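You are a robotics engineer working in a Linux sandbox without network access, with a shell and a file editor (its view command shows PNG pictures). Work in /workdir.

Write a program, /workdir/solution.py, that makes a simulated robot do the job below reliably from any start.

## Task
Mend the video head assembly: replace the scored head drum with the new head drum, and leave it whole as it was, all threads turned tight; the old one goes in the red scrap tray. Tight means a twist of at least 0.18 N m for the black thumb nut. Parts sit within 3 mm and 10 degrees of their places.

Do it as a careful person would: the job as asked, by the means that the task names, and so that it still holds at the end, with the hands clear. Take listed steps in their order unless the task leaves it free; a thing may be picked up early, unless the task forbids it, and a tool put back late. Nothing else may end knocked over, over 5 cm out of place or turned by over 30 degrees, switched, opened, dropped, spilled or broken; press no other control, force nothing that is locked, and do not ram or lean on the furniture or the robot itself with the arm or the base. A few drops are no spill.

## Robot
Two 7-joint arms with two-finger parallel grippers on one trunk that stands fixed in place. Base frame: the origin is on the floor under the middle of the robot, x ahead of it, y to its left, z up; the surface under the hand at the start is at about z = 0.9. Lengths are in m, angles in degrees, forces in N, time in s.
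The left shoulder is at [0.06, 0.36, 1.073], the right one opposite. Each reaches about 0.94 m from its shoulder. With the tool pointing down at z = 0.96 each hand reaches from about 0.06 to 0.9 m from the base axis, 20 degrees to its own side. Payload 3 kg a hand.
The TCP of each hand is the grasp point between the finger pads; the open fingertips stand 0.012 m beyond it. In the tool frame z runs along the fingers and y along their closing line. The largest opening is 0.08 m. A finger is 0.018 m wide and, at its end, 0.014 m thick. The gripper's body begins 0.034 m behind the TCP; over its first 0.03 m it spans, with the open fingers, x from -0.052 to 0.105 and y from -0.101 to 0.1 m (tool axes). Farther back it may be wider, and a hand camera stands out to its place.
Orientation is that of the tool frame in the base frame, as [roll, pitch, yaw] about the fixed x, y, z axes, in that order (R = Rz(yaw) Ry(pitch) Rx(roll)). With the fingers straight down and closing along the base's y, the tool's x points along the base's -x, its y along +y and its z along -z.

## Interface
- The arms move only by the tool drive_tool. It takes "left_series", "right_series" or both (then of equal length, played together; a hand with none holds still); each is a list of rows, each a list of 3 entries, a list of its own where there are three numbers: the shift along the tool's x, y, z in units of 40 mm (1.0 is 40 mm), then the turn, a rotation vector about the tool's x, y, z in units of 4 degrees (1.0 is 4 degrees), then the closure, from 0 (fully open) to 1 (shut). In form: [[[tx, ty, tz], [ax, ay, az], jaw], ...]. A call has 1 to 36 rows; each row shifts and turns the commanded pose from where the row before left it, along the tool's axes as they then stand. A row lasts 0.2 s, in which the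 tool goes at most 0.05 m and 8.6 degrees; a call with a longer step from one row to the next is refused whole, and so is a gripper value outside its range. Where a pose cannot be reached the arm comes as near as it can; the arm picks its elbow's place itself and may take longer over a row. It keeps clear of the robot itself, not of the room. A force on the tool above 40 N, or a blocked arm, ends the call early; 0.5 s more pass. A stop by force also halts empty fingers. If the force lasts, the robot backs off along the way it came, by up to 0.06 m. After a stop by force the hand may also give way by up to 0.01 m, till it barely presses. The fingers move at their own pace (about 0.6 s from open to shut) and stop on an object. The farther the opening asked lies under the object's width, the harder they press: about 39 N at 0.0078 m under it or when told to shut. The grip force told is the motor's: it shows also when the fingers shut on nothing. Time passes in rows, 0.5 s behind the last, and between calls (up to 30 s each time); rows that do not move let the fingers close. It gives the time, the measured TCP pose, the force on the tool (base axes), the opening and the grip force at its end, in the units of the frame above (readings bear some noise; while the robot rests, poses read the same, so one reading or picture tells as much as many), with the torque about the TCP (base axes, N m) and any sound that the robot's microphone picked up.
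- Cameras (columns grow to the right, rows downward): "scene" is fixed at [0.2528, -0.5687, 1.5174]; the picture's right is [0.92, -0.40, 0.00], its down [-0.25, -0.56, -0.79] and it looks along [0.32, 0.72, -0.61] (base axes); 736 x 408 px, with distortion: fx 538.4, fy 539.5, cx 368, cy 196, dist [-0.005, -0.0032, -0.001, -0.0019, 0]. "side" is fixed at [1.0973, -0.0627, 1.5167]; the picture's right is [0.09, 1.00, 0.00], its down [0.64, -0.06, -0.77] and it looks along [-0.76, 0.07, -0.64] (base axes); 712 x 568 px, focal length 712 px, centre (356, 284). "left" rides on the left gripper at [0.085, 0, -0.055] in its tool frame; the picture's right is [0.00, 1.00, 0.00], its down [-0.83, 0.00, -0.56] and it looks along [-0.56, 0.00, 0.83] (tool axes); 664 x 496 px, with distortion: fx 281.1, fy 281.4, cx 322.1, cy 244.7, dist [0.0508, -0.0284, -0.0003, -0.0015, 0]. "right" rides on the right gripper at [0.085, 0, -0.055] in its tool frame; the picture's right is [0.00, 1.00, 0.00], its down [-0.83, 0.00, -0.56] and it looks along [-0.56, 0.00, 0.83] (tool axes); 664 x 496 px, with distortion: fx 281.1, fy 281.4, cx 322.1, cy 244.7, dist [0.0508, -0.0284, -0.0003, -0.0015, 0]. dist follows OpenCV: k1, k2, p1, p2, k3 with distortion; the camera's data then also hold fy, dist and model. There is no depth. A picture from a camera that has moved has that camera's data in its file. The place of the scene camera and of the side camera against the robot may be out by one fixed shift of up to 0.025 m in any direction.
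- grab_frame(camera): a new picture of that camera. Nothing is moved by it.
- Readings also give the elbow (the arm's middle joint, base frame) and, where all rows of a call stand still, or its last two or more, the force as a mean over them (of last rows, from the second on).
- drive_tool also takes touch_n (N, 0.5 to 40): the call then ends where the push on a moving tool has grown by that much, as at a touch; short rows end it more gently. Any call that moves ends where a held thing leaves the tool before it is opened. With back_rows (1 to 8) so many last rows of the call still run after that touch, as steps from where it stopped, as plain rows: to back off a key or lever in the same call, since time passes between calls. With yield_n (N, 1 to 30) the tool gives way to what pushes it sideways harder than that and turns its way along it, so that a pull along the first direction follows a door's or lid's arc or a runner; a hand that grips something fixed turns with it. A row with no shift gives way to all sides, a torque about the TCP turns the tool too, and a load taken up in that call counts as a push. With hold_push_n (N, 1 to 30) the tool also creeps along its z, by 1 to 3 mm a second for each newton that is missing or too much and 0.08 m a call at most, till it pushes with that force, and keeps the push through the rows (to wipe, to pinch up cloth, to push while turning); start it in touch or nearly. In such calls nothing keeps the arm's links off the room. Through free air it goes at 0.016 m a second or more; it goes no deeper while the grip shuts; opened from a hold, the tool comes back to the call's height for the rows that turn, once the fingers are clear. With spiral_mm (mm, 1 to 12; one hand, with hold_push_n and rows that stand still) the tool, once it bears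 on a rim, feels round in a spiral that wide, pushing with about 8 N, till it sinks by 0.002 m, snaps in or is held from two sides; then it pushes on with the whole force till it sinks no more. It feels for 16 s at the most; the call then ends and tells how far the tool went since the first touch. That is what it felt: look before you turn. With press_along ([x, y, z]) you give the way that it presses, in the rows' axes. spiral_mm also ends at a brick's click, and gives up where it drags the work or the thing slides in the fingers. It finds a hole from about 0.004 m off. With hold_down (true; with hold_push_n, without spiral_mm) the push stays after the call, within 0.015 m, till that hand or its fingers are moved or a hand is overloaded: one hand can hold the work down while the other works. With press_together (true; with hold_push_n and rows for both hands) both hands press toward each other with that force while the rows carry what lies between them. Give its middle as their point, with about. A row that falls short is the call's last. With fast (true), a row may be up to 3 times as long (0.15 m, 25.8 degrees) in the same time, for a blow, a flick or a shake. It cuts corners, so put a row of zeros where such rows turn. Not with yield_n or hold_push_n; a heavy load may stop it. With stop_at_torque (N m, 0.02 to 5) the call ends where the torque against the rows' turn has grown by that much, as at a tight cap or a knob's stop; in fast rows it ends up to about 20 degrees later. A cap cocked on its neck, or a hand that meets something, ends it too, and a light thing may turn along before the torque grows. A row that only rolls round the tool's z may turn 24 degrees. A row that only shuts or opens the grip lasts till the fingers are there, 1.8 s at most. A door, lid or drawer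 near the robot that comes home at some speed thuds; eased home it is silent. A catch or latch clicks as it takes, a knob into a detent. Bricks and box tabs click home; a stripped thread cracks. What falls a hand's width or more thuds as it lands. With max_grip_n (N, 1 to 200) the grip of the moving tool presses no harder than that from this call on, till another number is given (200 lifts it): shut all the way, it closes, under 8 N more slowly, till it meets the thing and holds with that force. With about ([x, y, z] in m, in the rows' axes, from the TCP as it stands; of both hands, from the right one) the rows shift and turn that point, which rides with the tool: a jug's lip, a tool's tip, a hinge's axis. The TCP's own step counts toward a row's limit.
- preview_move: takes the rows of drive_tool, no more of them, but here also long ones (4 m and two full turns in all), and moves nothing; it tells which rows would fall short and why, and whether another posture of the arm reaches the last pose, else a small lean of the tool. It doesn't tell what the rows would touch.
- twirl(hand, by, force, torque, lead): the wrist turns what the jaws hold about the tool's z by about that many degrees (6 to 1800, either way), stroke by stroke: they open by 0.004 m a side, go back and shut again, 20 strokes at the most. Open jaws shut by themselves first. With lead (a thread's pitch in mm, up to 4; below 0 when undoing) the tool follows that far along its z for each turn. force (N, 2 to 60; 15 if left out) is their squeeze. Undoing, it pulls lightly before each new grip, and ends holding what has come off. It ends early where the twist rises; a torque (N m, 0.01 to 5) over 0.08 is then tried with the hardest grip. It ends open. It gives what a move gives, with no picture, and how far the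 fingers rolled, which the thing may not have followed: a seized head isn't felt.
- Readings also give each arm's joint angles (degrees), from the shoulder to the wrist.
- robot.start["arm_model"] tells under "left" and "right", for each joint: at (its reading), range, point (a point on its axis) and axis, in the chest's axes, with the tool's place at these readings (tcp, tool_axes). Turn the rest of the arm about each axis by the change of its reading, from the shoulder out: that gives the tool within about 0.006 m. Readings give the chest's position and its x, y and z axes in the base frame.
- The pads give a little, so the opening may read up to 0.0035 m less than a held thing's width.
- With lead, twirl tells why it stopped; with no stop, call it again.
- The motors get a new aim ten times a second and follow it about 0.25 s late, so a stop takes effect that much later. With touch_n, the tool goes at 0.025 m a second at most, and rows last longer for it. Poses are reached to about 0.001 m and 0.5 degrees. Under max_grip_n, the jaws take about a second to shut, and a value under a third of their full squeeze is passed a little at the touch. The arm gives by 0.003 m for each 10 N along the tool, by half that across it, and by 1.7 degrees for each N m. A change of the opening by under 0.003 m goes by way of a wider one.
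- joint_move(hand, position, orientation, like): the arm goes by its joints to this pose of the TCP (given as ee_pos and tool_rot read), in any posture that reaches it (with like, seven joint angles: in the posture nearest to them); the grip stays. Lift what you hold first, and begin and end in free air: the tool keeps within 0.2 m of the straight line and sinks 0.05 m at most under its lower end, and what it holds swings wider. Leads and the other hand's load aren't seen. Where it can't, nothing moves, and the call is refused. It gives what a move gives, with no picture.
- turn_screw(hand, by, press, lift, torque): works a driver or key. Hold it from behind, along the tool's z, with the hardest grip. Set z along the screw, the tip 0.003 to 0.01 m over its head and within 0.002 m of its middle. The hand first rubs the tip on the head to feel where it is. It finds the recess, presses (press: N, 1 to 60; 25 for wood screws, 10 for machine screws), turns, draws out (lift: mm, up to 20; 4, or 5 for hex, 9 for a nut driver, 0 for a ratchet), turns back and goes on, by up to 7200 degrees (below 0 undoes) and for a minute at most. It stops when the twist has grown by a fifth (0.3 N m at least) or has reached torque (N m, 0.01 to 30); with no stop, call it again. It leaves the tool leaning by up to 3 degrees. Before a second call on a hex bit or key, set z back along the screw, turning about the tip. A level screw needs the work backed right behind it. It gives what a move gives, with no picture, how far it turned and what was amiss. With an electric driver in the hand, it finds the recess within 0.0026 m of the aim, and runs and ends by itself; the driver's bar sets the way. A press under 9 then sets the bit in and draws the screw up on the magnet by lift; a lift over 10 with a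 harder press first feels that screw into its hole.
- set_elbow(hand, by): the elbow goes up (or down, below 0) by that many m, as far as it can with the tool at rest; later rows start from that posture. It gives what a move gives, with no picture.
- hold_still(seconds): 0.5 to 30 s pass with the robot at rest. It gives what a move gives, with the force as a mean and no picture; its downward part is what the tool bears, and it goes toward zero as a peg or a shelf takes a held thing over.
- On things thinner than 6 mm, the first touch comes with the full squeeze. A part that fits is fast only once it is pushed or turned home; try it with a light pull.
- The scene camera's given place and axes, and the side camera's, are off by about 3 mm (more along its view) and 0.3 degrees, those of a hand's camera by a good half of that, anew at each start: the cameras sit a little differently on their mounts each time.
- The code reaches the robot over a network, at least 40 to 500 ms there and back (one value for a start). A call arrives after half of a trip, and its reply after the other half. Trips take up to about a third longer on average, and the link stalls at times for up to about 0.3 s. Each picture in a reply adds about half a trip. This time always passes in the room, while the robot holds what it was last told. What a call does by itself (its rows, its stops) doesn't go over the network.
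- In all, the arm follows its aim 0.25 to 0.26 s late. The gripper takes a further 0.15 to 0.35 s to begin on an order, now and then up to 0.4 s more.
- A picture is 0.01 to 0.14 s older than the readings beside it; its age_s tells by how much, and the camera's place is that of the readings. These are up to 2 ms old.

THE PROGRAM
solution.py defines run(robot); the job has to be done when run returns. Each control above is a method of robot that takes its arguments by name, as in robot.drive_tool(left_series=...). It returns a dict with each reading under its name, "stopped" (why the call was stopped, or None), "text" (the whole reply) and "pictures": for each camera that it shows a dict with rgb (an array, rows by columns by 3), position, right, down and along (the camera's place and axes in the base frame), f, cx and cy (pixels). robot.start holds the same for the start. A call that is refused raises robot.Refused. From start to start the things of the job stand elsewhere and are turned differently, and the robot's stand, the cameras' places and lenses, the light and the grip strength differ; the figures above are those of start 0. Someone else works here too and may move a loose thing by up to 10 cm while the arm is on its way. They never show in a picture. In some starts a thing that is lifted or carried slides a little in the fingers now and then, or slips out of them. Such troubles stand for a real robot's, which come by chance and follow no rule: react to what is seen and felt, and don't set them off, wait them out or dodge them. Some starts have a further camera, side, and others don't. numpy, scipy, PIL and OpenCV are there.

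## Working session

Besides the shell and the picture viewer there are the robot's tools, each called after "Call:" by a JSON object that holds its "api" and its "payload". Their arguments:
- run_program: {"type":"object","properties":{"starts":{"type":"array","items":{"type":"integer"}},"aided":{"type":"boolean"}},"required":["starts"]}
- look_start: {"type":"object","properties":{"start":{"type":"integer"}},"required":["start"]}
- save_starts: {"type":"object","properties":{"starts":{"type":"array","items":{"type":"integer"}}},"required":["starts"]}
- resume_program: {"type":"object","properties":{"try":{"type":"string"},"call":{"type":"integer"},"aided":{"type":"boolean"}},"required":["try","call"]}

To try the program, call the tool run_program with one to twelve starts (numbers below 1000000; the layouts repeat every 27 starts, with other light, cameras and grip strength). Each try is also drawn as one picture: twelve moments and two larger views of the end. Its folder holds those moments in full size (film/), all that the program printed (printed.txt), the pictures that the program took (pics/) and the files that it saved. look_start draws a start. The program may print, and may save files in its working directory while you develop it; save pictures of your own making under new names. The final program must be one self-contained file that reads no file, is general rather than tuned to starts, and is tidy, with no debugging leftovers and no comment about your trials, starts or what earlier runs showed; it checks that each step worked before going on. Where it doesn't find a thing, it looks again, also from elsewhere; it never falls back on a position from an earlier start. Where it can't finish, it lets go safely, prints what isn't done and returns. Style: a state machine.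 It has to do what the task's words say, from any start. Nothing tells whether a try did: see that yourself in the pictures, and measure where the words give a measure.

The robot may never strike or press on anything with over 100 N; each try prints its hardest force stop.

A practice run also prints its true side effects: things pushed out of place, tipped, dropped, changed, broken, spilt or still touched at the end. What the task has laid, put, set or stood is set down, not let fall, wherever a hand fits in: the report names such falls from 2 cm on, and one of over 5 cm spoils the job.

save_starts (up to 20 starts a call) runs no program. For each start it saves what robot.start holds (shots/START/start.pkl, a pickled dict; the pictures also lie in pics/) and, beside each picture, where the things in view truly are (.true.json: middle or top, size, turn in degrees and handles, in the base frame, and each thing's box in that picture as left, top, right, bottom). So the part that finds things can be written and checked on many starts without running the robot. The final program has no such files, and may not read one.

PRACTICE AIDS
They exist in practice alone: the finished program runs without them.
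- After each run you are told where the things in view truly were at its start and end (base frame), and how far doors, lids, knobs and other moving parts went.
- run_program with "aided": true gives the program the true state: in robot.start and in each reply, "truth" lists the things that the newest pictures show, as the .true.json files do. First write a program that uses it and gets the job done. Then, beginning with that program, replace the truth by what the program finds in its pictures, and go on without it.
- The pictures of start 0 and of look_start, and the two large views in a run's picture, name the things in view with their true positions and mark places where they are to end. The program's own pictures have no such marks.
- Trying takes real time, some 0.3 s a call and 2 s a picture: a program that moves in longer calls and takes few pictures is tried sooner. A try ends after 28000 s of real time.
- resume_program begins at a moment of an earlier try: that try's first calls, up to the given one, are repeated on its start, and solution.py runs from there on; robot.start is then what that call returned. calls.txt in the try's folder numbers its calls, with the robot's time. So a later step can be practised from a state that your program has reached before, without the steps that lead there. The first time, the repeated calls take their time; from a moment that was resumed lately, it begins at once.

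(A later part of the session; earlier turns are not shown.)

```bash
cd /workdir && sed -n 1,380p src/e_job.py
```

```text
# -------------------------------------------------------------------------------- the job

GRASP = 0.0155              # the TCP's height over the foot of a part that it holds
HOVER = 0.045               # how far over its goal the hand stops to look
OVERVIEW = BENCH + 0.145    # the TCP's height for looking at the stand or the tray
TRAY_FLOOR = 0.004
PITCH = 1.25                # of the spindle's thread, in mm
TIGHT = 0.25                # N m that the thumb nut must bear; well over the 0.18 asked
NUT_RISE = 0.0075           # how far over its seat the nut meets the thread
TILTS = (0, 5, -5, 10, -10, 15, -15, 20, -20, 25, -25)
SLIDES = [Pose(np.array([x, 0, z]), Rotation.from_euler("y", lean, degrees=True).as_matrix())
          for x, z, lean in product((0, -0.006, 0.006), (0, -0.005, 0.005), (0, -12, 12, -24, 24))]
RELAY = 3.0                 # the cost of putting a part down to take it anew
ATTEMPTS = 8                # for one step; four times as many for the whole job
SURVEY = [[(0.56, 0.16, 1.15, 0), (0.70, 0.16, 1.13, 0)],
          [(0.72, 0.26, 1.12, -80), (0.62, 0.40, 1.14, 0)],
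          [(0.50, 0.20, 1.14, 40), (0.72, 0.16, 1.14, 80)]]


class Unfinished(Exception):
    """The job cannot be carried on."""


@dataclass
class Stance:
    """A pose of one tool, with the cost that ranks it."""
    arm: Arm
    position: np.ndarray
    yaw: float
    tilt: float
    cost: float = 0.0

    @property
    def pose(self):
        return Pose(self.position, tool_rotation(self.yaw, self.tilt))


class Repair:
    """The state machine. Each state is a method that returns the next state."""

    def __init__(self, robot):
        self.robot = robot
        readings = dict(robot.start)
        self.arms = [Arm(robot, name, readings) for name in SIDE]
        self.arm = None
        self.room = Room()
        things = make_things()
        self.things = list(things.values())
        self.stand, self.tray = things["stand"], things["tray"]
        self.old, self.new = things["old"], things["new"]
        self.flywheel, self.nut, self.brush = things["flywheel"], things["nut"], things["brush"]
        self.steps = [(self.brush, "bench"), (self.nut, "bench"), (self.flywheel, "bench"),
                      (self.old, "tray"), (self.new, "stand"), (self.flywheel, "stand"),
                      (self.nut, "stand"), (self.brush, "stand")]
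        self.setbacks = 0       # in the present step
        self.spare = 4 * ATTEMPTS
        self.misfits = 0        # with the present grasp
        self.shunned = []       # stances at which the hand met something
        self.refitted = []      # parts that were taken off again as they looked wrong

    def run(self):
        state = self.survey
        while state:
            try:
                state = state()
            except (Setback, self.robot.Refused) as setback:
                print(f"Trying again: {setback}")
                self.setbacks, self.spare = self.setbacks + 1, self.spare - 1
                state = self.choose if self.setbacks < ATTEMPTS and self.spare else self.give_up
            except Unfinished as reason:
                print(f"Stopping: {reason}")
                state = self.give_up

    @property
    def part(self):
        return self.steps[0][0]

    @property
    def goal(self):
        return self.steps[0][1]

    # States

    def survey(self):
        """Looks over the bench with both hands until stand, tray and new drum are found."""
        wanted = [self.stand, self.tray, self.new]
        for stops in SURVEY:
            views = [view for stop in stops for view in self.look_with_both(*stop)]
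            for thing in [thing for thing in wanted if thing.pose is None]:
                pose = search(thing, self.model(thing), views, BENCH, (0.7, 0), 0.45,
                              lambda pose: self.vacant(pose, thing))
                if pose:
                    self.put(thing, self.keyed(thing, pose, views) or pose)
                    self.room.forget(thing)
            if all(thing.pose for thing in wanted):
                self.room.find_edge(self.stand.pose.position)
                return self.choose
        raise Unfinished("not found: " + ", ".join(t.name for t in wanted if t.pose is None))

    def choose(self):
        """Picks what the first open step needs next."""
        if not all(thing.pose for thing in self.things):
            return self.survey
        if any(thing.place == "lost" for thing in self.things):
            return self.find
        if not self.steps:
            return self.inspect
        if self.part.place == self.goal:
            self.steps.pop(0)
            self.setbacks, self.shunned = 0, []
            return self.choose
        if self.part.place == "stand":
            return self.take_off
        if self.part.place != "hand":
            return self.pick_up
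        if self.goal == "bench":
            return self.park
        if self.misfits > 1 or not self.delivery(self.part, self.arm, self.arm.hold):
            return self.regrasp
        return self.scrap if self.goal == "tray" else self.install

    def find(self):
        """Searches from above and from several sides for what is not where it was."""
        thing = next(thing for thing in self.things if thing.place == "lost")
        last = thing.pose.position
        holding = [arm for arm in self.arms if arm.part]
        arm = self.use(holding[0] if holding else self.nearest_arm(last))
        if not arm.part:
            arm.open(WIDE)
        for height, shift in ((1.06, 0), (1.13, 0), (1.13, 0.18), (1.13, -0.18)):
            views = []
            for turn in (0, -90, 90):
                views.append(self.look_at(last + [0, shift, 0], turn, height))
                if self.spot(thing, views, last, 0.35):
                    return self.choose
        raise Unfinished(f"the {thing.name} is not to be found")

    def take_off(self):
        """Takes the topmost part off the stand."""
        part = self.part
        arm = self.seize(part, self.stand)
        if part is self.nut:
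            self.unscrew()
        clear = BENCH + SPINDLE_TOP + GRASP + 0.012
        if arm.rise(clear, step=0.004, touch_n=15):
            self.let_go("stand")
            raise Setback(f"the {part.name} does not come off")
        return self.choose

    def pick_up(self):
        """Lifts the part from where it lies."""
        arm = self.seize(self.part, self.part)
        arm.rise(arm.position[2] + HOVER)
        return self.choose

    def park(self):
        """Sets the held part down on a free stretch of the bench."""
        part, stance = self.arm.part, self.parking()
        self.travel(stance, HOVER)
        if self.has_slid(self.look()):
            stance = self.parking()
            self.travel(stance, HOVER)
        self.set_down(stance, BENCH, "bench")
        self.locate(part, self.look())
        return self.choose

    def regrasp(self):
        """Sets down a part that cannot get to its goal as it is held."""
        self.park()
        raise Setback(f"the {self.part.name} needs another grasp")

    def scrap(self):
        """Sets the old drum down in the middle of the tray."""
        arm = self.arm
        self.travel(self.delivery(self.old, arm, arm.hold), HOVER)
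        self.set_down(self.aim(self.tray), BENCH + TRAY_FLOOR, "tray")
        self.locate(self.old, self.look())
        return self.choose

    def install(self):
        """Puts the held part on its spindle or post and makes it fast."""
        part, arm = self.part, self.arm
        entry = SPINDLE_TOP - part.seat[2]
        self.travel(self.delivery(part, arm, arm.hold), entry + 0.03)
        stance = self.aim(self.stand)
        try:
            self.thread_on(stance, entry)
        except Setback:
            self.misfits += 1
            if arm.part:
                arm.rise(stance.position[2] + entry + 0.012, step=0.004)
            raise
        fast = part is not self.nut or self.screw_on(stance)
        self.let_go("stand")
        if not fast:
            self.steps.insert(0, (part, "bench"))
            raise Setback("the thumb nut does not turn home")
        return self.confirm

    def confirm(self):
        """Checks by sight that the part sits at its place, and has it refitted once if not."""
        part = self.part
        for turn in (None, -90, 90):
            view = self.look_at(self.stand.pose.position, turn, OVERVIEW) if turn else self.look()
            self.locate(self.stand, view)
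            if self.sits_on_stand(part, view):
                return self.choose
        if part in self.refitted:
            print(f"The {part.name} was felt to be at its seat, but could not be seen there.")
            return self.choose
        self.refitted.append(part)
        self.steps.insert(0, (part, "bench"))
        raise Setback(f"the {part.name} does not look seated")

    def inspect(self):
        """Makes sure that the old drum still lies in the tray, and takes the hands away."""
        self.use(self.nearest_arm(self.tray.pose.position)).open(WIDE)
        view = self.look_at(self.tray.pose.position, 0, OVERVIEW)
        self.locate(self.tray, view)
        self.locate(self.old, view)
        if self.level_at(self.old.pose.position)[0] != "tray":
            self.old.place = "bench"
            self.steps.append((self.old, "tray"))
            raise Setback("the scored drum is not in the tray")
        self.rest(self.arm)
        print("Done: the new drum is in, the nut is tight and the scored drum lies in the tray.")
        return None

    def give_up(self):
        """Puts down what is held, takes the hands away and tells what is left to do."""
        self.steps.insert(0, (None, "bench"))
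        for _ in range(3):
            try:
                if self.arm and self.arm.part:
                    self.park()
                for arm in self.arms:
                    self.rest(arm)
                break
            except (Setback, Unfinished, self.robot.Refused) as reason:
                print(f"While withdrawing: {reason}")
        left = [f"{part.name} to the {goal}" for part, goal in self.steps[1:]]
        print("Not done: " + (", ".join(left) or "the last check"))
        return None

    # What is where

    def model(self, thing):
        """The shapes of a thing; those of the stand with all that sits on it."""
        riders = [part for part in self.things if part.place == "stand" and thing is self.stand]
        return thing.shapes + [shape.raised(part.seat[2], part.seat[0])
                               for part in riders for shape in part.shapes]

    def seat(self, part):
        return self.stand.pose.carrying(Pose.upright(part.seat))

    def put(self, thing, pose):
        thing.pose = pose
        if thing is self.stand:
            for part in self.things:
                if part.place == "stand":
                    part.pose = self.seat(part)

    def standing(self, *apart):
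        return [thing for thing in self.things
                if thing.pose and thing.place not in ("hand", "lost") and thing not in apart]

    def vacant(self, pose, thing):
        """Whether a pose is over the bench and no other known part has that place."""
        return pose.position[0] > self.room.edge and not any(
            other.width and span(other.pose.position - pose.position) < 0.4 * other.width
            for other in self.standing(thing) if other.place != "stand")

    def keyed(self, thing, pose, views):
        """The pose with the yaw that matters for fitting the thing; None if that is not seen."""
        return hole_turn(pose, views) if thing is self.new else pose

    def locate(self, thing, view):
        """Finds a thing in a fresh view; a setback if it is not close to where it was."""
        before = thing.pose
        match = fit(self.model(thing), before, [view])
        if match.share > PLAIN or not self.spot(thing, [view], before.position, 0.15):
            if match.share < CONVINCING:
                thing.place = "lost"
                raise Setback(f"the {thing.name} is not where it was")
            self.put(thing, self.keyed(thing, match.pose, [view])
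                     or Pose.upright(match.pose.position, before.yaw))
        if span(thing.pose.position - before.position) > 0.012:
            raise Setback(f"the {thing.name} has moved")

    def level_at(self, point):
        """Whether a point is over the tray or the bench, and the height of what bears there."""
        if self.tray.pose and self.tray.shapes[0].covers(self.tray.pose.to_own(point)):
            return "tray", BENCH + TRAY_FLOOR
        return "bench", BENCH

    def spot(self, thing, views, centre, radius):
        """Searches views for a thing and notes its place; tells whether it was found."""
        if thing.place == "lost" and self.seat_is_open(thing) and any(
                self.sits_on_stand(thing, views[-1], raised) for raised in (0, 0.004, 0.008)):
            if self.goal == "stand":
                self.steps.insert(0, (thing, "bench"))
            thing.place, thing.pose = "stand", self.seat(thing)
            return True
        pose = search(thing, self.model(thing), views, BENCH, centre, radius,
                      lambda pose: self.vacant(pose, thing))
        if pose is None:
            return False
        thing.place, level = self.level_at(pose.position) if thing.seat else ("bench", BENCH)
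        if level > BENCH:
            pose = fit(thing.shapes, Pose(np.r_[pose.position[:2], level], pose.rotation), views).pose
        self.put(thing, self.keyed(thing, pose, views) or pose)
        return True

    def seat_is_open(self, thing):
        return thing.seat and not any(part.place == "stand" and part.seat[2] >= thing.seat[2]
                                      for part in self.things)

    def sits_on_stand(self, part, view, raised=0.0):
        seat = self.seat(part)
        seat.position[2] += raised
        match = fit(part.shapes, seat, [view], RAISED)
        return (match.share > CONVINCING
                and np.linalg.norm(match.pose.position - seat.position) < 0.003
                and (part is not self.brush or abs(wrap(match.pose.yaw - seat.yaw)) < 6))

    def has_slid(self, view):
        """Measures how the part lies in the fingers, and takes note if that has changed."""
        arm, part = self.arm, self.arm.part
        between = [View(view.picture, arm.mount, arm.opening + 0.014)]
        best = steady = fit(part.shapes, part.pose, between, RAISED, reaches=(4, 3, 2))
        if steady.share < 0.55:
            best = max((fit(part.shapes, arm.pose.carrying(slide.carrying(arm.hold)), between, FREE)
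                        for slide in SLIDES), key=lambda match: match.found)
        slid = best.share > PLAIN and best.found > 1.4 * steady.found
        if slid:
            part.pose = best.pose
        if part is self.new and best.share > PLAIN:
            part.pose = hole_turn(best.pose, between) or part.pose
        arm.hold = part.pose.relative(arm.pose)
        return slid

    def aim(self, landmark):
        """The stance for delivering the held part, from a fresh view of it and its goal."""
        view = self.look()
        self.has_slid(view)
        self.locate(landmark, view)
        stance = self.delivery(self.part, self.arm, self.arm.hold)
        if not stance or np.hypot(stance.yaw - self.arm.yaw, 2 * (stance.tilt - self.arm.tilt)) > 25:
            raise Setback(f"the {self.part.name} needs another approach")
        return stance

    # Looking

    def look(self):
        view = self.arm.look()
        self.room.carve(view)
        return view

    def look_with_both(self, x, y, z, yaw):
        rows = [arm.rows([(np.array([x, y * arm.side, z]), yaw * arm.side, 0)]) for arm in self.arms]
        count = max(map(len, rows))
        for first in range(0, count, 36):
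            self.arms[0].call("drive_tool", **{
                f"{arm.name}_series": (own + arm.still(count - len(own)))[first:first + 36]
                for arm, own in zip(self.arms, rows)})
        views = [arm.look() for arm in self.arms]
        for arm, view in zip(self.arms, views):
            arm.resting = False
            self.room.carve(view)
        return views

    def look_at(self, point, turn, height):
        """A view from over a point, with the tool turned against the arm's direction."""
        arm = self.arm
        self.travel(Stance(arm, np.r_[point[:2], height], arm.bearing(point) + turn * arm.side, 0))
        return self.look()

    def calibrate(self):
        """Finds how the camera sits on the hand, from views of the stand from three sides."""
        arm, stand = self.arm, self.stand
```

```bash
cd /workdir && sed -n 380,720p src/e_job.py
```

```text
        arm, stand = self.arm, self.stand
        views = [self.look_at(stand.pose.position, turn, OVERVIEW) for turn in (90, 0, -90)]
        self.locate(stand, views[1])
        match = fit(self.model(stand), stand.pose, views, calibrate=True)
        if match.share < CONVINCING:
            raise Setback("the views of the stand do not agree")
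        arm.mount[:], arm.calibrated = match.mount, True
        self.put(stand, match.pose)

    # Planning

    def nearest_arm(self, point):
        return min(self.arms, key=lambda arm: span(point - arm.shoulder))

    def clearance(self, part):
        """How wide the fingers open to take or leave a part."""
        return part.width + 0.018

    def rank(self, arm, positions, yaws, tilts, points, crowding, hover):
        """The costs of tool poses: how crowded, how strained and how tilted they are."""
        positions = np.broadcast_to(positions, (len(yaws), 3))
        cost = np.maximum(arm.strain(positions, yaws, tilts),
                          arm.strain(positions + hover * UP, yaws, tilts)) + 0.1 * np.abs(tilts)
        for stance in self.shunned:
            cost += 5 * ((span(positions - stance.position) < 0.02) & (stance.arm is arm)
                         & (np.hypot(yaws - stance.yaw, tilts - stance.tilt) < 20))
        able = np.flatnonzero(np.isfinite(cost))
        if len(able):
            rotations = tool_rotation(yaws[able], tilts[able])
            cost[able] += crowding(points @ rotations.transpose(0, 2, 1) + positions[able, None])
        return cost

    def grasps(self, part):
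        """The ways to take a part where it is, the cheapest first."""
        crowding = crowding_of(self.room.heights(self.standing(part)))
        turns = np.arange(-360, 361, 180 if part is self.brush else 10)
        upright = part is self.nut and "stand" in (part.place, self.goal)
        yaws, tilts = (grid.ravel() for grid in
                       np.meshgrid(part.pose.yaw + turns, TILTS[:1] if upright else TILTS))
        position = part.pose.position + GRASP * UP
        mounted = part.place == "stand"
        hover = SPINDLE_TOP - part.seat[2] + 0.005 if mounted else HOVER
        stances = []
        for arm in self.arms:
            cost = self.rank(arm, position, yaws, tilts, hand_points(self.clearance(part)),
                             crowding, hover)
            cost += 0.002 * np.abs(yaws - arm.yaw) if arm is self.arm else 1.0
            cost += 0.1 * np.abs(tilts) * mounted
            stances += [Stance(arm, position, *pose) for pose in zip(yaws, tilts, cost)
                        if np.isfinite(pose[2])]
        return sorted(stances, key=lambda stance: stance.cost)

    def grasp_for(self, part):
        """The best grasp, counting in whether the part gets to its goal with it."""
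        stances = self.grasps(part)
        if not stances:
            raise Unfinished(f"the {part.name} is out of reach")
        if self.goal == "bench":
            return stances[0]
        best, least = stances[0], stances[0].cost + RELAY + self.ease_of_goal(part)
        crowding = self.crowding_at_goal(part)
        for stance in stances:
            if stance.cost > least:
                break
            end = self.delivery(part, stance.arm, part.pose.relative(stance.pose), crowding)
            if end and stance.cost + end.cost < least:
                best, least = stance, stance.cost + end.cost
        return best

    def ease_of_goal(self, part):
        """The least cost at which any hand could deliver a part that it holds well."""
        crowding = self.crowding_at_goal(part)
        holds = [Pose.upright([0, 0, 0]).relative(Pose(GRASP * UP, tool_rotation(yaw, tilt)))
                 for yaw in (0, 180) for tilt in TILTS[:1 if part is self.nut else 7]]
        ends = [self.delivery(part, arm, hold, crowding) for arm in self.arms for hold in holds]
        if not any(ends):
            raise Unfinished(f"the {self.goal} is out of reach")
        return min(end.cost for end in ends if end)

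    def crowding_at_goal(self, part):
        return crowding_of(self.room.heights(self.standing(part, self.tray)))

    def stances_for(self, hold, foot, headings):
        """Positions, yaws and tilts of the tool that stand a held part upright at a point."""
        up = hold.rotation[:, 2]
        tilt = np.degrees(np.arctan2(-up[0], -up[2]))
        ahead = heading(tool_rotation(0, tilt) @ hold.rotation[:, 0])
        yaws = np.asarray(headings, float) - ahead
        tilts = np.full(len(yaws), tilt)
        return foot - tool_rotation(yaws, tilts) @ hold.position, yaws, tilts

    def delivery(self, part, arm, hold, crowding=None):
        """The best stance that brings a part held in this way to its goal, or None."""
        if self.goal == "tray":
            foot, hover = self.tray.pose.position + TRAY_FLOOR * UP, HOVER
            level = heading(tool_rotation(0) @ hold.rotation[:, 0])
            headings = self.tray.pose.yaw + level + np.arange(-495, 496, 90)
        else:
            foot, hover = self.seat(part).position, SPINDLE_TOP - part.seat[2] + 0.005
            step = 360 if part in (self.new, self.brush) else 10
            headings = self.stand.pose.yaw + np.arange(-360, 361, step)
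        positions, yaws, tilts = self.stances_for(hold, foot, headings)
        cost = self.rank(arm, positions, yaws, tilts, hand_points(self.clearance(part)),
                         crowding or self.crowding_at_goal(part), hover)
        cost += 0.4 * np.abs(tilts) * (self.goal == "stand" and part is not self.brush)
        if part is self.flywheel:
            cost += 0.5 * (np.abs(wrap(headings - self.stand.pose.yaw)) > 1)
        if part is self.nut and (abs(tilts[0]) > 3 or span(hold.position) > 0.002):
            return None
        order = cost + 0.002 * np.abs(yaws - arm.yaw)
        best = order.argmin()
        if cost[best] > (np.inf if self.goal == "tray" else 8) or not np.isfinite(cost[best]):
            return None
        return Stance(arm, positions[best], yaws[best], tilts[best], cost[best])

    def parking(self):
        """The stance that sets the held part down at the best free spot."""
        arm, part = self.arm, self.arm.part
        heights = self.room.heights(self.standing())
        spots = self.room.ground[::4, ::4].reshape(-1, 3)
        space = [Room.at(cv2.distanceTransform(np.uint8(heights <= level), cv2.DIST_L2, 5), spots)
                 * Room.CELL for level in (0, 0.04)]
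        target = self.tray if self.goal == "tray" else self.stand
        taker = self.nearest_arm(target.pose.position)
        far = np.maximum(span(spots - taker.shoulder), span(spots - arm.shoulder))
        cost = (30 * np.maximum(0.07 + part.width / 2 - space[0], 0)
                + 15 * np.maximum(0.12 - space[1], 0) + 60 * np.maximum(far - 0.75, 0)
                + 20 * np.maximum(self.room.edge + 0.08 - spots[:, 0], 0)
                + 3 * span(spots - target.pose.position))
        cost[(space[0] < part.width / 2 + 0.01) | (spots[:, 0] < self.room.edge + 0.04)] = np.inf
        crowding = crowding_of(heights)
        points = np.vstack([hand_points(self.clearance(part)), arm.hold.to_base(underside(part))])
        stances = []
        for k in np.argsort(cost)[:40]:
            positions, yaws, tilts = self.stances_for(
                arm.hold, spots[k], part.pose.yaw + np.arange(-360, 361, 15))
            total = (cost[k] + self.rank(arm, positions, yaws, tilts, points, crowding, HOVER)
                     + 0.004 * np.abs(yaws - arm.yaw))
            best = total.argmin()
            stances.append(Stance(arm, positions[best], yaws[best], tilts[best], total[best]))
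        best = min(stances, key=lambda stance: stance.cost)
        if not np.isfinite(best.cost):
            raise Unfinished(f"there is no room for the {part.name}")
        return best

    # Moving

    def use(self, arm):
        """Makes an arm the working one, with the other out of its way."""
        for other in self.arms:
            if other is not arm:
                self.rest(other)
        self.arm, arm.resting = arm, False
        return arm

    def rest(self, arm):
        if not arm.resting:
            arm.rise(BENCH + 0.17, step=0.03)
            arm.move(np.array([0.42, 0.48 * arm.side, 1.09]), 0, 0)
            arm.resting = True

    def travel(self, stance, hover=0.0):
        """Goes to a point over a stance, as low over everything on the way as is safe."""
        arm = stance.arm
        start = np.r_[arm.position, arm.yaw, arm.tilt]
        end = np.r_[stance.position + hover * UP, stance.yaw, stance.tilt]
        count = int(max(span(end - start) / 0.02, span(end[3:] - start[3:]) / ROW_TURN)) + 2
        way = np.linspace(start, end, count)
        points = hand_points(arm.opening)
        if arm.part:
            points = np.vstack([points, arm.hold.to_base(underside(arm.part))])
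        points = points @ tool_rotation(way[:, 3], way[:, 4]).transpose(0, 2, 1)
        roof = Room.widened(self.room.heights(self.standing()), 0.028, 0.018)
        needed = BENCH + np.max(Room.at(roof, points + way[:, None, :3]) - points[..., 2], axis=1)
        needed = np.maximum(needed, BENCH + GRASP + HOVER)
        needed[[0, -1]] = np.maximum(needed[[0, -1]], way[[0, -1], 2])
        needed = np.maximum(needed, np.maximum(np.r_[needed[1:], 0], np.r_[0, needed[:-1]]))
        way[:, 2] = np.minimum(np.maximum.accumulate(needed),
                               np.maximum.accumulate(needed[::-1])[::-1])
        way[:, 2] = np.maximum(way[:, 2], min(start[2], end[2]))
        arm.rise(way[0, 2], step=0.03)
        poses = [(arm.within_reach(pose[:3], *pose[3:]), *pose[3:]) for pose in way[1:]]
        if arm.drive(arm.rows(poses)):
            raise Setback(f"the {arm.name} hand met something on its way")
        goal = arm.within_reach(end[:3], stance.yaw, stance.tilt)
        if np.linalg.norm(arm.position - goal) > 0.004:
            arm.move(goal, stance.yaw, stance.tilt, step=0.02)

    # Handling

    def seize(self, part, landmark):
        """Closes the fingers on a part, guided by fresh views of the landmark."""
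        stance = self.grasp_for(part)
        arm = self.use(stance.arm)
        if not arm.calibrated:
            arm.open(WIDE)
            self.calibrate()
            return self.seize(part, landmark)
        arm.open(self.clearance(part))
        self.travel(stance, max(HOVER, BENCH + 0.135 - stance.position[2])
                    if landmark is self.stand else HOVER)
        before = part.pose
        self.locate(landmark, self.look())
        turn = wrap(part.pose.yaw - before.yaw) if part in (self.brush, self.new) else 0
        if abs(turn) > 12:
            raise Setback(f"the {part.name} has turned")
        stance = replace(stance, position=part.pose.position + GRASP * UP, yaw=stance.yaw + turn)
        self.approach(stance)
        if landmark is part:
            try:
                self.locate(part, self.look())
            except Setback:
                arm.rise(stance.position[2] + HOVER)
                raise
        arm.settle(part.pose.position + GRASP * UP, stance.yaw, stance.tilt)
        arm.shut()
        if abs(arm.opening - part.width + 0.001) > 0.004:
            arm.open(self.clearance(part))
            arm.rise(stance.position[2] + HOVER)
            part.place = "lost"
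            raise Setback(f"the fingers did not close on the {part.name}")
        self.note_hold(part)
        return arm

    def note_hold(self, part):
        arm = self.arm
        arm.part, arm.hold, part.place = part, part.pose.relative(arm.pose), "hand"
        arm.hold.position[1] = 0
        self.misfits = 0

    def approach(self, stance):
        """Comes straight down to a stance, ready to stop at a touch."""
        arm = stance.arm
        above = np.r_[stance.position[:2], min(arm.position[2], stance.position[2] + 0.035)]
        arm.move(arm.within_reach(above, stance.yaw, stance.tilt), stance.yaw, stance.tilt, step=0.015)
        if arm.move(stance.position, stance.yaw, stance.tilt, step=0.005, touch_n=5):
            self.shunned.append(stance)
            arm.rise(stance.position[2] + HOVER)
            raise Setback(f"the {arm.name} hand met something on its way down")

    def set_down(self, stance, level, place):
        """Lowers the held part until it bears on what is at this level, and lets go."""
        arm, part = self.arm, self.arm.part
        arm.settle(np.r_[stance.position[:2], arm.position[2]], stance.yaw, stance.tilt, 0.002)
        touched = arm.move(stance.position + 0.008 * UP, step=0.005, touch_n=4)
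        touched = touched or arm.move(stance.position - 0.008 * UP, step=0.002, touch_n=3)
        if not touched or part.pose.position[2] > level + 0.006 + 0.002 * self.setbacks:
            self.shunned.append(stance)
            arm.rise(stance.position[2] + HOVER)
            raise Setback(f"the {part.name} does not come to rest there")
        part.pose = Pose.upright(np.r_[part.pose.position[:2], level], part.pose.yaw)
        self.let_go(place)

    def let_go(self, place):
        arm, part = self.arm, self.arm.part or self.part
        arm.open(part.width + 0.012)
        part.place = place
        if place == "stand":
            part.pose = self.seat(part)
        arm.rise(BENCH + 0.135 if place == "stand" else arm.position[2] + HOVER, step=0.012)

    def thread_on(self, stance, entry):
        """Lowers the held part over its spindle or post, feeling for the hole if need be."""
        arm, part = self.arm, self.part

        def gap():
            return arm.position[2] - stance.position[2]

        arm.settle(stance.position + (entry + 0.004) * UP, stance.yaw, stance.tilt)
        arm.move(stance.position + (entry - 0.006) * UP, step=0.002, touch_n=3)
        if gap() > entry - 0.003:
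            arm.press(8 if part is self.brush else 5, spiral_mm=min(4 + 2 * self.setbacks, 8))
        if gap() > entry - 0.003:
            raise Setback(f"the {part.name} does not find its hole")
        arm.sink(12 if part is self.brush else 6)
        for turn in (8, -8, 16, -16, 24, -24) if part is self.new else ():
            if gap() > 0.003:
                rows = arm.rows([(arm.position, arm.yaw + (stance.yaw + turn - arm.yaw) * k / 8,
                                  arm.tilt) for k in range(1, 9)])
                arm.press(4, rows, stop_at_torque=0.1)
        if abs(gap() - NUT_RISE * (part is self.nut)) > 0.003:
            raise Setback(f"the {part.name} does not go down to its seat")

    def twirl(self, by, **options):
        arm = self.arm
        arm.part = None
        stopped = arm.call("twirl", hand=arm.name, by=float(by), lead=float(np.sign(by) * PITCH),
                           force=HARD_GRIP, **options)
        arm.jaw = 1 - arm.opening / WIDE
        return stopped or ""

    def unscrew(self):
        """Turns the nut until it is off its thread and in the fingers."""
        arm, nut = self.arm, self.nut
        hold, nut.place = arm.hold, "stand"
        for _ in range(4):
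            if "come off" in self.twirl(-1080):
                arm.shut()
                arm.hold = Pose(hold.position * UP, hold.rotation)
                arm.part, nut.place = nut, "hand"
                return
        self.let_go("stand")
        raise Setback("the thumb nut does not come off its thread")

    def screw_on(self, stance):
        """Turns the nut down; tells whether it ends at its seat and tight."""
        arm = self.arm
        self.nut.place = "stand"
        for _ in range(5):
            height = arm.position[2]
            stopped = self.twirl(1080, torque=0.2)
            if (stopped or arm.position[2] > height - 0.0015) and self.tighten(stance):
                return arm.position[2] - stance.position[2] < 0.004
        return False

    def tighten(self, stance):
        """Turns the nut on in small steps; tells whether it bears the twist at a standstill."""
        arm = self.arm
        place = arm.position
        arm.open(self.nut.width + 0.014)
        arm.move(place, stance.yaw + 30, 0)
        arm.settle(place, stance.yaw + 30, 0)
        arm.shut(HARD_GRIP)
        for _ in range(30):
            arm.drive([[[0, 0, 0], [0, 0, 0.5], 1.0]] + arm.still(2))
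            twist = arm.reading("ft_torque")[2]
            if twist > TIGHT:
                print(f"The thumb nut bears {twist:.2f} N m.")
                return True
        return False


def run(robot):
    Repair(robot).run()
```

```bash
cd /workdir && cat dev/debug.py dev/kv.py dev/odd.py dev/f1.py dev/t20.py dev/x_drop.py; cat ed.py lg.py an.py; ls runs runs/* | head -80; nproc
```

```text
# DEBUG
import pickle as _pk, time as _tm, traceback as _tb
np.set_printoptions(precision=1,suppress=True,linewidth=200)
_L=open('log.txt','w'); _S=dict(n=0,job=None)
_N={'stand':'video head stand','scrap tray':'red scrap tray','new drum':'new head drum','scored drum':'scored head drum','flywheel':'brass flywheel disc','thumb nut':'black thumb nut','brush arm':'orange brush arm'}
def _log(*a):
    print(*a,file=_L,flush=True)
class _Spy:
    def __init__(s,r): s.r=r; s.start=r.start; s.Refused=r.Refused; s.truth=None
    def __getattr__(s,name):
        def f(**kw):
            r=getattr(s.r,name)(**kw); _S['n']+=1
            if name=='grab_frame':
                s.truth=r.get('truth'); j=_S['job']; h=kw['camera']; p=dict(r['pictures'][h]); p['rgb']=cv2.imencode('.png',p['rgb'])[1]
                a=[a for a in j.arms if a.name==h][0]
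                _pk.dump((p,{k:v for k,v in a.readings.items() if k not in('pictures','truth','arm_model')},s.truth,a.mount.copy(),{t.name:(t.place,t.pose and (t.pose.position,t.pose.rotation)) for t in j.things}),open(f"k_{_S['n']:03d}{h[0]}.pkl",'wb'))
                _log(f"  {_S['n']} look {h}")
                return r
            h='left' if 'left_series' in kw or kw.get('hand')=='left' else 'right'
            if name=='hold_still': h=_S['job'].arm.name
            extra=[l[:200] for l in r['text'].split('\n') if l and not l.startswith(('left_','right_','time_s','chest','left joints allow','right joints allow','stops so far','truth'))]
            o={k:(len(v) if 'series' in k else v) for k,v in kw.items() if k!='hand'}
            _log(f"  {_S['n']} t={r.get('time_s')} {name[:5]} {' '.join(f'{k[:5]}={v}' for k,v in o.items())} p={r[h+'_ee_pos']} r={r[h+'_tool_rot']} F={r[h+'_wrist_force']} w={r[h+'_gripper_width']}",' | '.join(extra))
            return r
        return f
def _diff(j,t,pose=None):
    pose=pose or t.pose
    for x in j.robot.truth or []:
        if x['name']==_N[t.name] and 'centre' in x and 'tilt' in x:
            c={'stand':[-0.003,0,0.046],'brush arm':[0.0235,0,0.01],'scrap tray':[0,0,0.012],'thumb nut':[0,0,0.007]}.get(t.name,[0,0,t.height/2])
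            return f"err={(pose.to_base(c)-x['centre'])*1000} yaw={wrap(pose.yaw-x['yaw'],t.period or 360):.1f} lean={pose.lean:.1f}/{x['tilt']}"
    return 'no truth'
def _wrap(name,after=None):
    f=getattr(Repair,name)
    def g(s,*a,**k):
        t0=_tm.process_time()
        if not after: _log(f"== {name} {s.part.name if s.steps and s.part else ''}")
        try: r=f(s,*a,**k)
        except Exception as e:
            _log(f"  !! {name}: {type(e).__name__} {e}")
            if not isinstance(e,(Setback,Unfinished)): _log(_tb.format_exc())
            raise
        if after:
            try: after(s,r,*a)
            except Exception as e: _log(f"  (hook {name} failed: {e})")
        return r
    setattr(Repair,name,g)
for _n in 'survey find take_off pick_up park regrasp scrap install confirm inspect give_up'.split(): _wrap(_n)
_fit=fit
def fit(*a,**k):
    m=_fit(*a,**k); _S['m']=m; return m
_wrap('locate',lambda s,r,t,v:_log(f"  LOC {t.name} {_S['m'].share:.2f}/{_S['m'].shown} {_diff(s,t)}"))
_wrap('calibrate',lambda s,r:_log(f"  CAL {_S['m'].share:.2f} {s.arm.mount[:3]*1000} {_diff(s,s.stand)} edge={s.room.edge:.3f}"))
_wrap('has_slid',lambda s,r,v:_log(f"  HOLD {r} {s.arm.part.name} believed {_diff(s,s.arm.part)} last {_S['m'].share:.2f}/{_S['m'].shown} {_diff(s,s.arm.part,_S['m'].pose)}"))
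_wrap('sits_on_stand',lambda s,r,t,v,*a:a or _log(f"  SITS {t.name} {r} {_S['m'].share:.2f}/{_S['m'].shown} {_diff(s,t,_S['m'].pose)}"))
_st=lambda tag:(lambda s,r,*a:_log(f"  {tag} {r.arm.name} {r.position*1000} yaw={r.yaw:.0f} tilt={r.tilt:.0f} cost={r.cost:.2f}"))
_wrap('grasp_for',_st('GRASP')); _wrap('parking',_st('SPOT')); _wrap('aim',_st('GOAL'))
def run(robot):
    j=_S['job']=Repair(_Spy(robot)); j.run(); _log('cpu',_tm.process_time())
import pickle,time,sys,glob,copy
exec(open('final.py').read())
np.set_printoptions(precision=1,suppress=True,linewidth=200)
src=open('dev/tv.py').read(); exec(src[src.index('def overlay'):])
KEY={'stand':'stand','scrap tray':'tray','new drum':'new','scored drum':'old','flywheel':'flywheel','thumb nut':'nut','brush arm':'brush'}
def kload(run,n):
    d=sorted(glob.glob(f'runs/{run}*'))[0]; f=glob.glob(f'{d}/k_{n:03d}?.pkl')[0]
    p,r,t,m,th=pickle.load(open(f,'rb')); p['rgb']=cv2.imdecode(p['rgb'],1); h='left' if f[-5]=='l' else 'right'
    v=View(p,m,r[h+'_gripper_width']); v.hand=h; v.r=r; v.truth=t; T=make_things()
    for k,(place,pose) in th.items():
        T[KEY[k]].place=place; T[KEY[k]].pose=pose and Pose(*pose)
    v.T=T; v.tool=Arm(None,h,r).pose
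    return v
def kall(run):
    d=sorted(glob.glob(f'runs/{run}*'))[0]
    return sorted(int(f[-8:-5]) for f in glob.glob(f'{d}/k_*.pkl'))
def raw(run,ns,f='v/a.png',k=0.6,cols=3):
    tile([cv2.putText(cv2.resize(kload(run,n).picture['rgb'][...,::-1],None,fx=k,fy=k,interpolation=cv2.INTER_AREA),str(n),(5,18),0,0.6,(0,255,255),2) for n in ns],f,cols)
TN={'stand':'video head stand','tray':'red scrap tray','new':'new head drum','old':'scored head drum','flywheel':'brass flywheel disc','nut':'black thumb nut','brush':'orange brush arm'}
CEN={'stand':[-0.003,0,0.046],'brush':[0.0235,0,0.01],'tray':[0,0,0.012],'nut':[0,0,0.007],'new':[0,0,.008],'old':[0,0,.008],'flywheel':[0,0,.006]}
def truepose(v,k):
    for x in v.truth or []:
        if x['name']==TN[k] and 'centre' in x and 'tilt' in x:
            p=Pose.upright(x['centre']-turned(x['yaw'])@CEN[k],x['yaw']); p.tilt=x['tilt']; return p
def wide(v): 
    w=View(v.picture,v.mount,v.r[v.hand+'_gripper_width']+0.014); return w
exec(open('dev/kv.py').read())
import re,json
NAME={'brush arm':'brush','thumb nut':'nut','flywheel':'flywheel','scored drum':'old','new drum':'new'}
def odd_cases(run='021'):
    out=[]
    for d in sorted(glob.glob(f'runs/{run}_*')):
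        r=d[5:]; ks=kall(r)
        for l in open(d+'/printed.txt'):
            m=re.match(r'DROP (.*) d=(\d+) at=\[(.*)\] tilt=(\d+) moved=\d+ n=(\d+) ?(ODD)?',l)
            if m:
                at=np.array(m[3].split(),float); n=int(m[5])
                if at[2]<0: continue
                ns=[k for k in ks if k>=n][:4 if m[6] else 1]
                out.append(dict(run=r,key=NAME[m[1]],at=at,tilt=int(m[4]),ns=ns,odd=bool(m[6])))
    return out
def true_of(v,key):
    for x in v.truth or []:
        if x['name']==TN[key] and 'tilt' in x: return x
def likeness(view, colour):
    """For each pixel, how nearly it has a colour, whatever the light on it."""
    if colour is None: return -view.colours[...,0]/100
    offset = (view.colours - opponent(colour)) * np.float32([0.3, 1, 1])
    scale = 22 + 0.2 * np.linalg.norm(opponent(colour)[1:])
    return np.exp(-np.sum(offset ** 2, axis=2) / scale ** 2).astype(np.float32)

def patches(views, spots, colour, radius, count=8):
    """Those of the spots at which the views agree best on a round patch of this colour."""
    total, seen_by = np.zeros((2, len(spots)))
    circle = np.array([turned(angle)[0, :2] for angle in range(0, 360, 45)])
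    for view in views:
        seen = view.shows(spots)
        size = radius * view.picture["f"] / view.camera().to_own(spots[seen])[:, 2, None, None]
        like = cv2.GaussianBlur(likeness(view, colour), (0, 0), 1.0)
        pixels = view.project(spots[seen])[:, None]
        inner, outer = (like[tuple(np.clip(np.round(pixels + scale * size * circle)[..., ::-1], 0, np.array(like.shape) - 1).astype(int).T)]
                        for scale in (IN, OUT))
        total[seen] += np.maximum(inner.mean(axis=0) - np.sort(outer, axis=0)[Q:].mean(axis=0),0)**P
        seen_by += seen
    scores = total / np.maximum(seen_by, 2.5)
    found=[]
    for _ in range(count):
        best = spots[scores.argmax()]
        found.append((scores.max(),best))
        scores[np.linalg.norm(spots - best, axis=-1) < max(1.4*radius,0.012)] = 0
    return found
IN,OUT,Q,P=0.45,1.6,4,0.5
def perches(T,key,centre,radius):
    room=Room(); room.free[:]=True
    h=Room.widened(room.heights([t for t in T.values() if t.place not in('lost','hand') and t is not T[key]]),0.03)
    near=span(room.ground-centre)<radius
    return np.vstack([room.ground[near&(z<h+0.04)]+z*UP for z in np.arange(0.006,0.115,0.005)])
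exec(open('dev/odd.py').read()); exec(open('dev/f1.py').read())
def views_of(c):
    vs=[kload(c['run'],n) for n in c['ns']]; x=next(filter(None,(true_of(v,c['key']) for v in vs[::-1])),None)
    T=vs[0].T; st=T['stand']
    riders=[p for p in T.values() if p.place=='stand' and p is not T[c['key']]]
    model=st.shapes[2:]+[s.raised(p.seat[2],p.seat[0]) for p in riders for s in p.shapes]
    for v in vs: v.screen=(model,st.pose,0)
    return vs,x,T
SIGN=dict(brush=(ORANGE,0.011),nut=(BLACK,0.0125),flywheel=(BRASS,0.02),old=(None,0.004),new=(None,0.004))
if __name__=='__main__':
  for c in odd_cases():
    if not c['odd']: continue
    vs,x,T=views_of(c); t=T[c['key']]
    if not x: continue
    t0=time.time(); ps=patches(vs[:3],perches(T,c['key'],vs[0].tool.position,0.25),*SIGN[c['key']],count=12)
    d=[np.linalg.norm(p-x['centre'])*1000 for s,p in ps]
    d=[abs(k-dict(brush=23.5,old=8,new=8).get(c['key'],0)) for k in d]
    k=next((i for i,e in enumerate(d) if e<6),int(np.argmin(d))); print(c['run'][-2:],c['key'],c['tilt'],c['at'][2],'rank',k,f'err {d[k]:.0f} score {ps[k][0]:.2f} top {max(s for s,p in ps):.2f} t={time.time()-t0:.1f}')

# drop experiment
def run(robot):
    j=_S['job']=Repair(_Spy(robot)); j.survey()
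    rng=np.random.default_rng(int(abs(robot.start['left_ee_pos'][0])*1e6))
    def truth(t):
        for x in j.robot.truth or []:
            if x['name']==_N[t.name] and 'centre' in x and 'tilt' in x: return x
    def retry(f):
        for _ in range(4):
            try: return f()
            except Setback as e:
                _log('  retry',e)
                if j.part.place=='lost': raise
        raise Setback('no')
    for part,trials in ((j.brush,6),(j.nut,6),(j.flywheel,4),(j.old,3),(j.new,3)):
        j.steps=[(part,'bench')]; j.shunned=[]
        try:
            for trial in range(trials):
                retry(j.take_off if part.place=='stand' else j.pick_up)
                arm=j.arm; spot=j.parking()
                seat=j.seat(part).position; top=BENCH+SPINDLE_TOP+GRASP+0.012
                if trial or part is j.new:
                    j.travel(Stance(arm,np.r_[seat[:2],top],spot.yaw,0))
                way=spot.position-seat; way[2]=0; way/=span(way)
                d=rng.uniform(0.03,0.13) if rng.random()>0.12 else 0
                drive=arm.drive; 
                def cut(rows,**o):
                    if len(rows)>3 and arm.part:
                        p=arm.position.copy(); R=arm.pose.rotation; out=[]; n=0
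                        for r in rows:
                            p=p+R@np.array(r[0])*0.04; R=R@Rotation.from_rotvec(np.array(r[1])*4,degrees=True).as_matrix()
                            if span(p-seat)>d-0.025: n+=1
                            out.append([r[0],r[1],1-(part.width+0.02)/0.08 if n else 1.0])
                            if n>4: break
                        arm.part=None; arm.jaw=out[-1][2]
                        return drive(out,**o)
                    return drive(rows,**o)
                if d==0: arm.open(part.width+0.02)
                else:
                    arm.drive=cut; move=arm.move; 
                    try:
                        arm.rise(top+0.004)
                        arm.move=lambda *a,**k: None
                        j.travel(spot,HOVER)
                    finally: arm.drive=drive; arm.move=move
                    arm.open(part.width+0.02)
                part.place='lost'; last=seat+way*d; arm.open(WIDE)
                j.look_at(last,0,1.06); x=truth(part)
                if x is None: j.look_at(last,0,1.2); x=truth(part)
                if x is None: print('DROP',part.name,f'd={d*1000:.0f} unseen'); break
                own=j.stand.pose.to_own(np.array(x['centre']))*1000
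                h=(x['centre'][2]-BENCH)*1000; plain=x['tilt']<4 and h<part.height*500+1.5
                print('DROP',part.name,f"d={d*1000:.0f} at={own} tilt={x['tilt']} moved={span(np.array(x['centre'])-last)*1000:.0f} n={_S['n']}",'' if plain else 'ODD')
                c={'brush arm':[0.0235,0,0.01],'thumb nut':[0,0,0.007]}.get(part.name,[0,0,part.height/2])
                part.pose=Pose.upright(x['centre']-turned(x['yaw'])@c,x['yaw']); part.place='bench'
                if not plain:
                    for turn in (-90,90): j.look_at(last,turn,1.06)
                    j.look_at(np.array(x['centre']),0,1.04)
                    if span(part.pose.position-seat)<0.004 and x['tilt']<4: part.place='stand'; part.pose=j.seat(part); continue
                    break
                part.pose.position[2]=BENCH
        except (Setback,Unfinished) as e:
            print('stop',part.name,e)
            if j.arm.part: j.arm.open(WIDE)
            if part.place=='stand': break
            part.place='lost'
class Ed:
    def __init__(s,p): s.p=p; s.s=open(p).read()
    def __enter__(s): return s
    def __exit__(s,t,*a):
        if t is None: open(s.p,'w').write(s.s)
    def rep(s,a,b):
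        assert s.s.count(a)==1,(s.s.count(a),a); s.s=s.s.replace(a,b)
    def between(s,a,b,new):
        assert s.s.count(a)==1,(s.s.count(a),a); i=s.s.index(a); j=s.s.index(b,i); s.s=s.s[:i]+new+s.s[j:]
import sys,re
# compact log: lg.py RUN [from to] ; without a range only the summary lines
import glob
d=glob.glob(f'runs/{sys.argv[1]}')[0] if '_' in sys.argv[1] else sorted(glob.glob(f'runs/{sys.argv[1]}_*'))[0]
lo,hi=(int(sys.argv[2]),int(sys.argv[3])) if len(sys.argv)>2 else (0,-1)
n=0;t=0
for l in open(d+'/log.txt'):
    l=l.rstrip(); m=re.match(r'  (\d+) ',l)
    if m:
        n=int(m[1]); mt=re.search(r't=([\d.]+)',l); t=mt[1] if mt else t
        if lo<=n<=hi: print(l.replace(', ',',')[:260])
    elif hi<0 or lo<=n<=hi: print(l[:200]+(f'   [{n} t={t}]' if l.startswith('==') else ''))
import sys,re,glob
# anomalies only: an.py RUN
for d in sorted(glob.glob(f'runs/{sys.argv[1]}*'),key=lambda s:int(s.split('start')[1])):
    print('#',d[5:]); n=0
    for l in open(d+'/log.txt'):
        l=l.rstrip(); m=re.match(r'  (\d+) ',l)
        if m:
            n=int(m[1])
            if re.search('heard: (?!pop|snap)|blocked|force above',l): print('   ',n,re.sub(r' r=\[.*?\]','',l)[len(m[0]):170])
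            continue
        if 'hook' in l or l.startswith('  !! locate'): continue
        bad=l.startswith('  !!') or 'Traceback' in l or 'HOLD True' in l or ('SITS' in l and 'False' in l)
        e=re.search(r'err=\[(.*?)\]',l)
        if e and max(abs(float(x)) for x in e[1].split())>(2.9 if 'stand' in l or 'tray' in l else 2.4): bad=True
        s=re.search(r' (\d\.\d\d)/\d+',l)
        if s and float(s[1])<0.55: bad=True
        t=re.search(r'lean=([\d.]+)/(\d+)',l)
        if t and abs(float(t[1])-float(t[2]))>3: bad=True
        if bad: print(f'{n:4d}',l[:160])
runs:
003_start0
004_start0
005_start0
006_start0
007_start0
008_start0
009_start0
010_start0
011_start0
012_start0
013_start1
013_start26
013_start4
013_start6
014_start0
015_start0
016_start24
016_start4
016_start5
016_start6
017_start6
018_start5
018_start6
019_start1
019_start10
019_start11
019_start12
019_start2
019_start26
019_start3
019_start7
019_start8
019_start9
020_start1
020_start10
020_start2
020_start26
020_start3
020_start4
020_start6
020_start7
020_start8
020_start9
021_start11
021_start12
021_start13
021_start14
021_start15
021_start16
021_start17
021_start18
021_start19
021_start20

runs/003_start0:
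calls.txt
film
film.png
pics
printed.txt
solution.py
x_ob.pkl
x_ob.png
x_v0.pkl
x_v0.png
x_v1.pkl
x_v1.png
x_v2.pkl
x_v2.png
x_v3.pkl
x_v3.png
x_v4.pkl
x_v4.png
x_v5.pkl
x_v5.png

runs/004_start0:
calls.txt
film
2
```

```bash
cd /workdir && grep -h DROP runs/021_*/printed.txt | sort | awk '{print}' | cut -c1-110 | grep ODD; echo; grep -h DROP runs/021_*/printed.txt | awk '{print $2,$3}' | cut -d' ' -f1 | sort | uniq -c; grep -h DROP runs/021_*/printed.txt | grep ODD | awk '{print $2}' | sort | uniq -c; echo; grep -h "slipped" runs/020_*/printed.txt | sort | uniq -c
```

```text
DROP brush arm d=0 at=[-28.6   0.3  93. ] tilt=0 moved=23 n=28 ODD
DROP brush arm d=0 at=[-29.2  -1.4  93. ] tilt=0 moved=23 n=24 ODD
DROP brush arm d=118 at=[-147.4 -236.8 -890. ] tilt=90 moved=254 n=25 ODD
DROP brush arm d=44 at=[ -32.4 -122.    10. ] tilt=180 moved=119 n=25 ODD
DROP brush arm d=44 at=[-134.4   36.7   10. ] tilt=90 moved=49 n=66 ODD
DROP brush arm d=54 at=[ 50.3 -76.   10. ] tilt=90 moved=74 n=26 ODD
DROP brush arm d=59 at=[-48.   72.3  20. ] tilt=161 moved=95 n=85 ODD
DROP brush arm d=60 at=[-126.2   35.2   10. ] tilt=180 moved=32 n=26 ODD
DROP brush arm d=64 at=[-145.   -37.8   10. ] tilt=90 moved=58 n=48 ODD
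DROP brush arm d=79 at=[-72.4 107.4  33. ] tilt=90 moved=151 n=47 ODD
DROP brush arm d=92 at=[-56.2 -34.3  14. ] tilt=7 moved=78 n=29 ODD
DROP flywheel d=0 at=[ 0.2 -0.6 72. ] tilt=0 moved=1 n=90 ODD
DROP flywheel d=123 at=[ -34.3 -117.2   21. ] tilt=90 moved=23 n=146 ODD
DROP flywheel d=34 at=[-24.1  -0.4  86. ] tilt=52 moved=10 n=87 ODD
DROP flywheel d=43 at=[-470.7 -662.8 -879. ] tilt=90 moved=777 n=114 ODD
DROP flywheel d=59 at=[-31.8   1.   84. ] tilt=42 moved=27 n=107 ODD
DROP flywheel d=60 at=[-89.8 -85.1   6. ] tilt=180 moved=84 n=89 ODD
DROP flywheel d=63 at=[-36.6  -5.4  39. ] tilt=90 moved=27 n=150 ODD
DROP flywheel d=66 at=[-38.7  75.3  15. ] tilt=153 moved=48 n=79 ODD
DROP flywheel d=72 at=[-111.     8.4    6. ] tilt=180 moved=40 n=70 ODD
DROP flywheel d=85 at=[-76.9 -30.2  19. ] tilt=45 moved=5 n=91 ODD
DROP new drum d=115 at=[-84.5  26.6  19. ] tilt=26 moved=26 n=135 ODD
DROP new drum d=121 at=[-87.2 -78.8  19. ] tilt=24 moved=15 n=212 ODD
DROP new drum d=36 at=[-27.7  -2.1 100. ] tilt=0 moved=9 n=133 ODD
DROP new drum d=55 at=[-90.3 -80.5  21. ] tilt=148 moved=73 n=173 ODD
DROP new drum d=56 at=[1494.8 -818.6 -872. ] tilt=90 moved=1753 n=115 ODD
DROP new drum d=58 at=[-113.8  173.4   28. ] tilt=90 moved=176 n=130 ODD
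DROP new drum d=58 at=[-79.8  98.1  15. ] tilt=163 moved=76 n=182 ODD
DROP new drum d=70 at=[-130.5   -8.4    8. ] tilt=180 moved=62 n=169 ODD
DROP scored drum d=0 at=[-0.3  0.1 58. ] tilt=0 moved=0 n=125 ODD
DROP scored drum d=115 at=[-101.3  -36.6   13. ] tilt=12 moved=8 n=139 ODD
DROP scored drum d=37 at=[-18.9   0.5  84. ] tilt=48 moved=18 n=171 ODD
DROP scored drum d=38 at=[-23.6  -0.7 100. ] tilt=0 moved=15 n=144 ODD
DROP scored drum d=43 at=[-12.5  -3.7  78. ] tilt=90 moved=31 n=109 ODD
DROP scored drum d=51 at=[-27.8 -39.9  42. ] tilt=42 moved=3 n=187 ODD
DROP scored drum d=71 at=[-104.4  -25.3    8. ] tilt=180 moved=38 n=110 ODD
DROP scored drum d=91 at=[-150.8    1.     8. ] tilt=180 moved=64 n=111 ODD
DROP scored drum d=95 at=[ 74.8 -50.9  20. ] tilt=29 moved=7 n=90 ODD
DROP thumb nut d=36 at=[-126.   -59.6    7. ] tilt=180 moved=104 n=69 ODD
DROP thumb nut d=38 at=[-95.   71.1   7. ] tilt=180 moved=84 n=130 ODD
DROP thumb nut d=43 at=[-35.4   1.   76. ] tilt=117 moved=8 n=68 ODD
DROP thumb nut d=58 at=[-46.8 -18.6  25. ] tilt=180 moved=8 n=72 ODD
DROP thumb nut d=63 at=[-35.1  26.3  25. ] tilt=180 moved=34 n=51 ODD
DROP thumb nut d=73 at=[-23.4 -53.5  25. ] tilt=0 moved=14 n=124 ODD
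DROP thumb nut d=79 at=[ 286.   -56.5 -887. ] tilt=90 moved=368 n=53 ODD
DROP thumb nut d=82 at=[-76.7  80.6  10. ] tilt=164 moved=80 n=128 ODD
DROP thumb nut d=82 at=[-87.7  10.    7. ] tilt=180 moved=8 n=89 ODD
DROP thumb nut d=91 at=[-46.7 105.9   7. ] tilt=180 moved=68 n=60 ODD

     17 brush
     11 flywheel
      9 new
     12 scored
     18 thumb
     11 brush
     10 flywheel
      8 new
      9 scored
     10 thumb

      4 Trying again: the flywheel slipped out of the fingers
      3 Trying again: the new drum slipped out of the fingers
      2 Trying again: the thumb nut slipped out of the fingers
```

```bash
cd /workdir && python3 an.py 020 | cut -c1-170 | grep -E "#|slipped|held thing" 
```

```text
# 020_start1
 132   !! pick_up: Setback the flywheel slipped out of the fingers
 148   !! install: Setback the flywheel slipped out of the fingers
# 020_start2
# 020_start3
# 020_start4
# 020_start6
  60   !! take_off: Setback the flywheel slipped out of the fingers
# 020_start7
    162 t=430.8 drive left_=14 p=[0.5756, 0.0819, 1.0256] F=[-0.4, -0.4, 0.1] w=0.0 heard: thud | stopped in row 14 (left hand): the held thing left the tool; the command
 163   !! install: Setback the thumb nut slipped out of the fingers
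# 020_start8
# 020_start9
 108   !! pick_up: Setback the new drum slipped out of the fingers
# 020_start10
 118   !! install: Setback the new drum slipped out of the fingers
 132   !! pick_up: Setback the new drum slipped out of the fingers
# 020_start26
    46 t=266.8 drive left_=13 p=[0.5701, 0.0843, 0.9652] F=[0.0, 1.2, 0.1] w=0.0052 heard: thud | stopped in row 12 (left hand): the held thing left the tool; the command
  47   !! park: Setback the thumb nut slipped out of the fingers
 134   !! install: Setback the flywheel slipped out of the fingers
```

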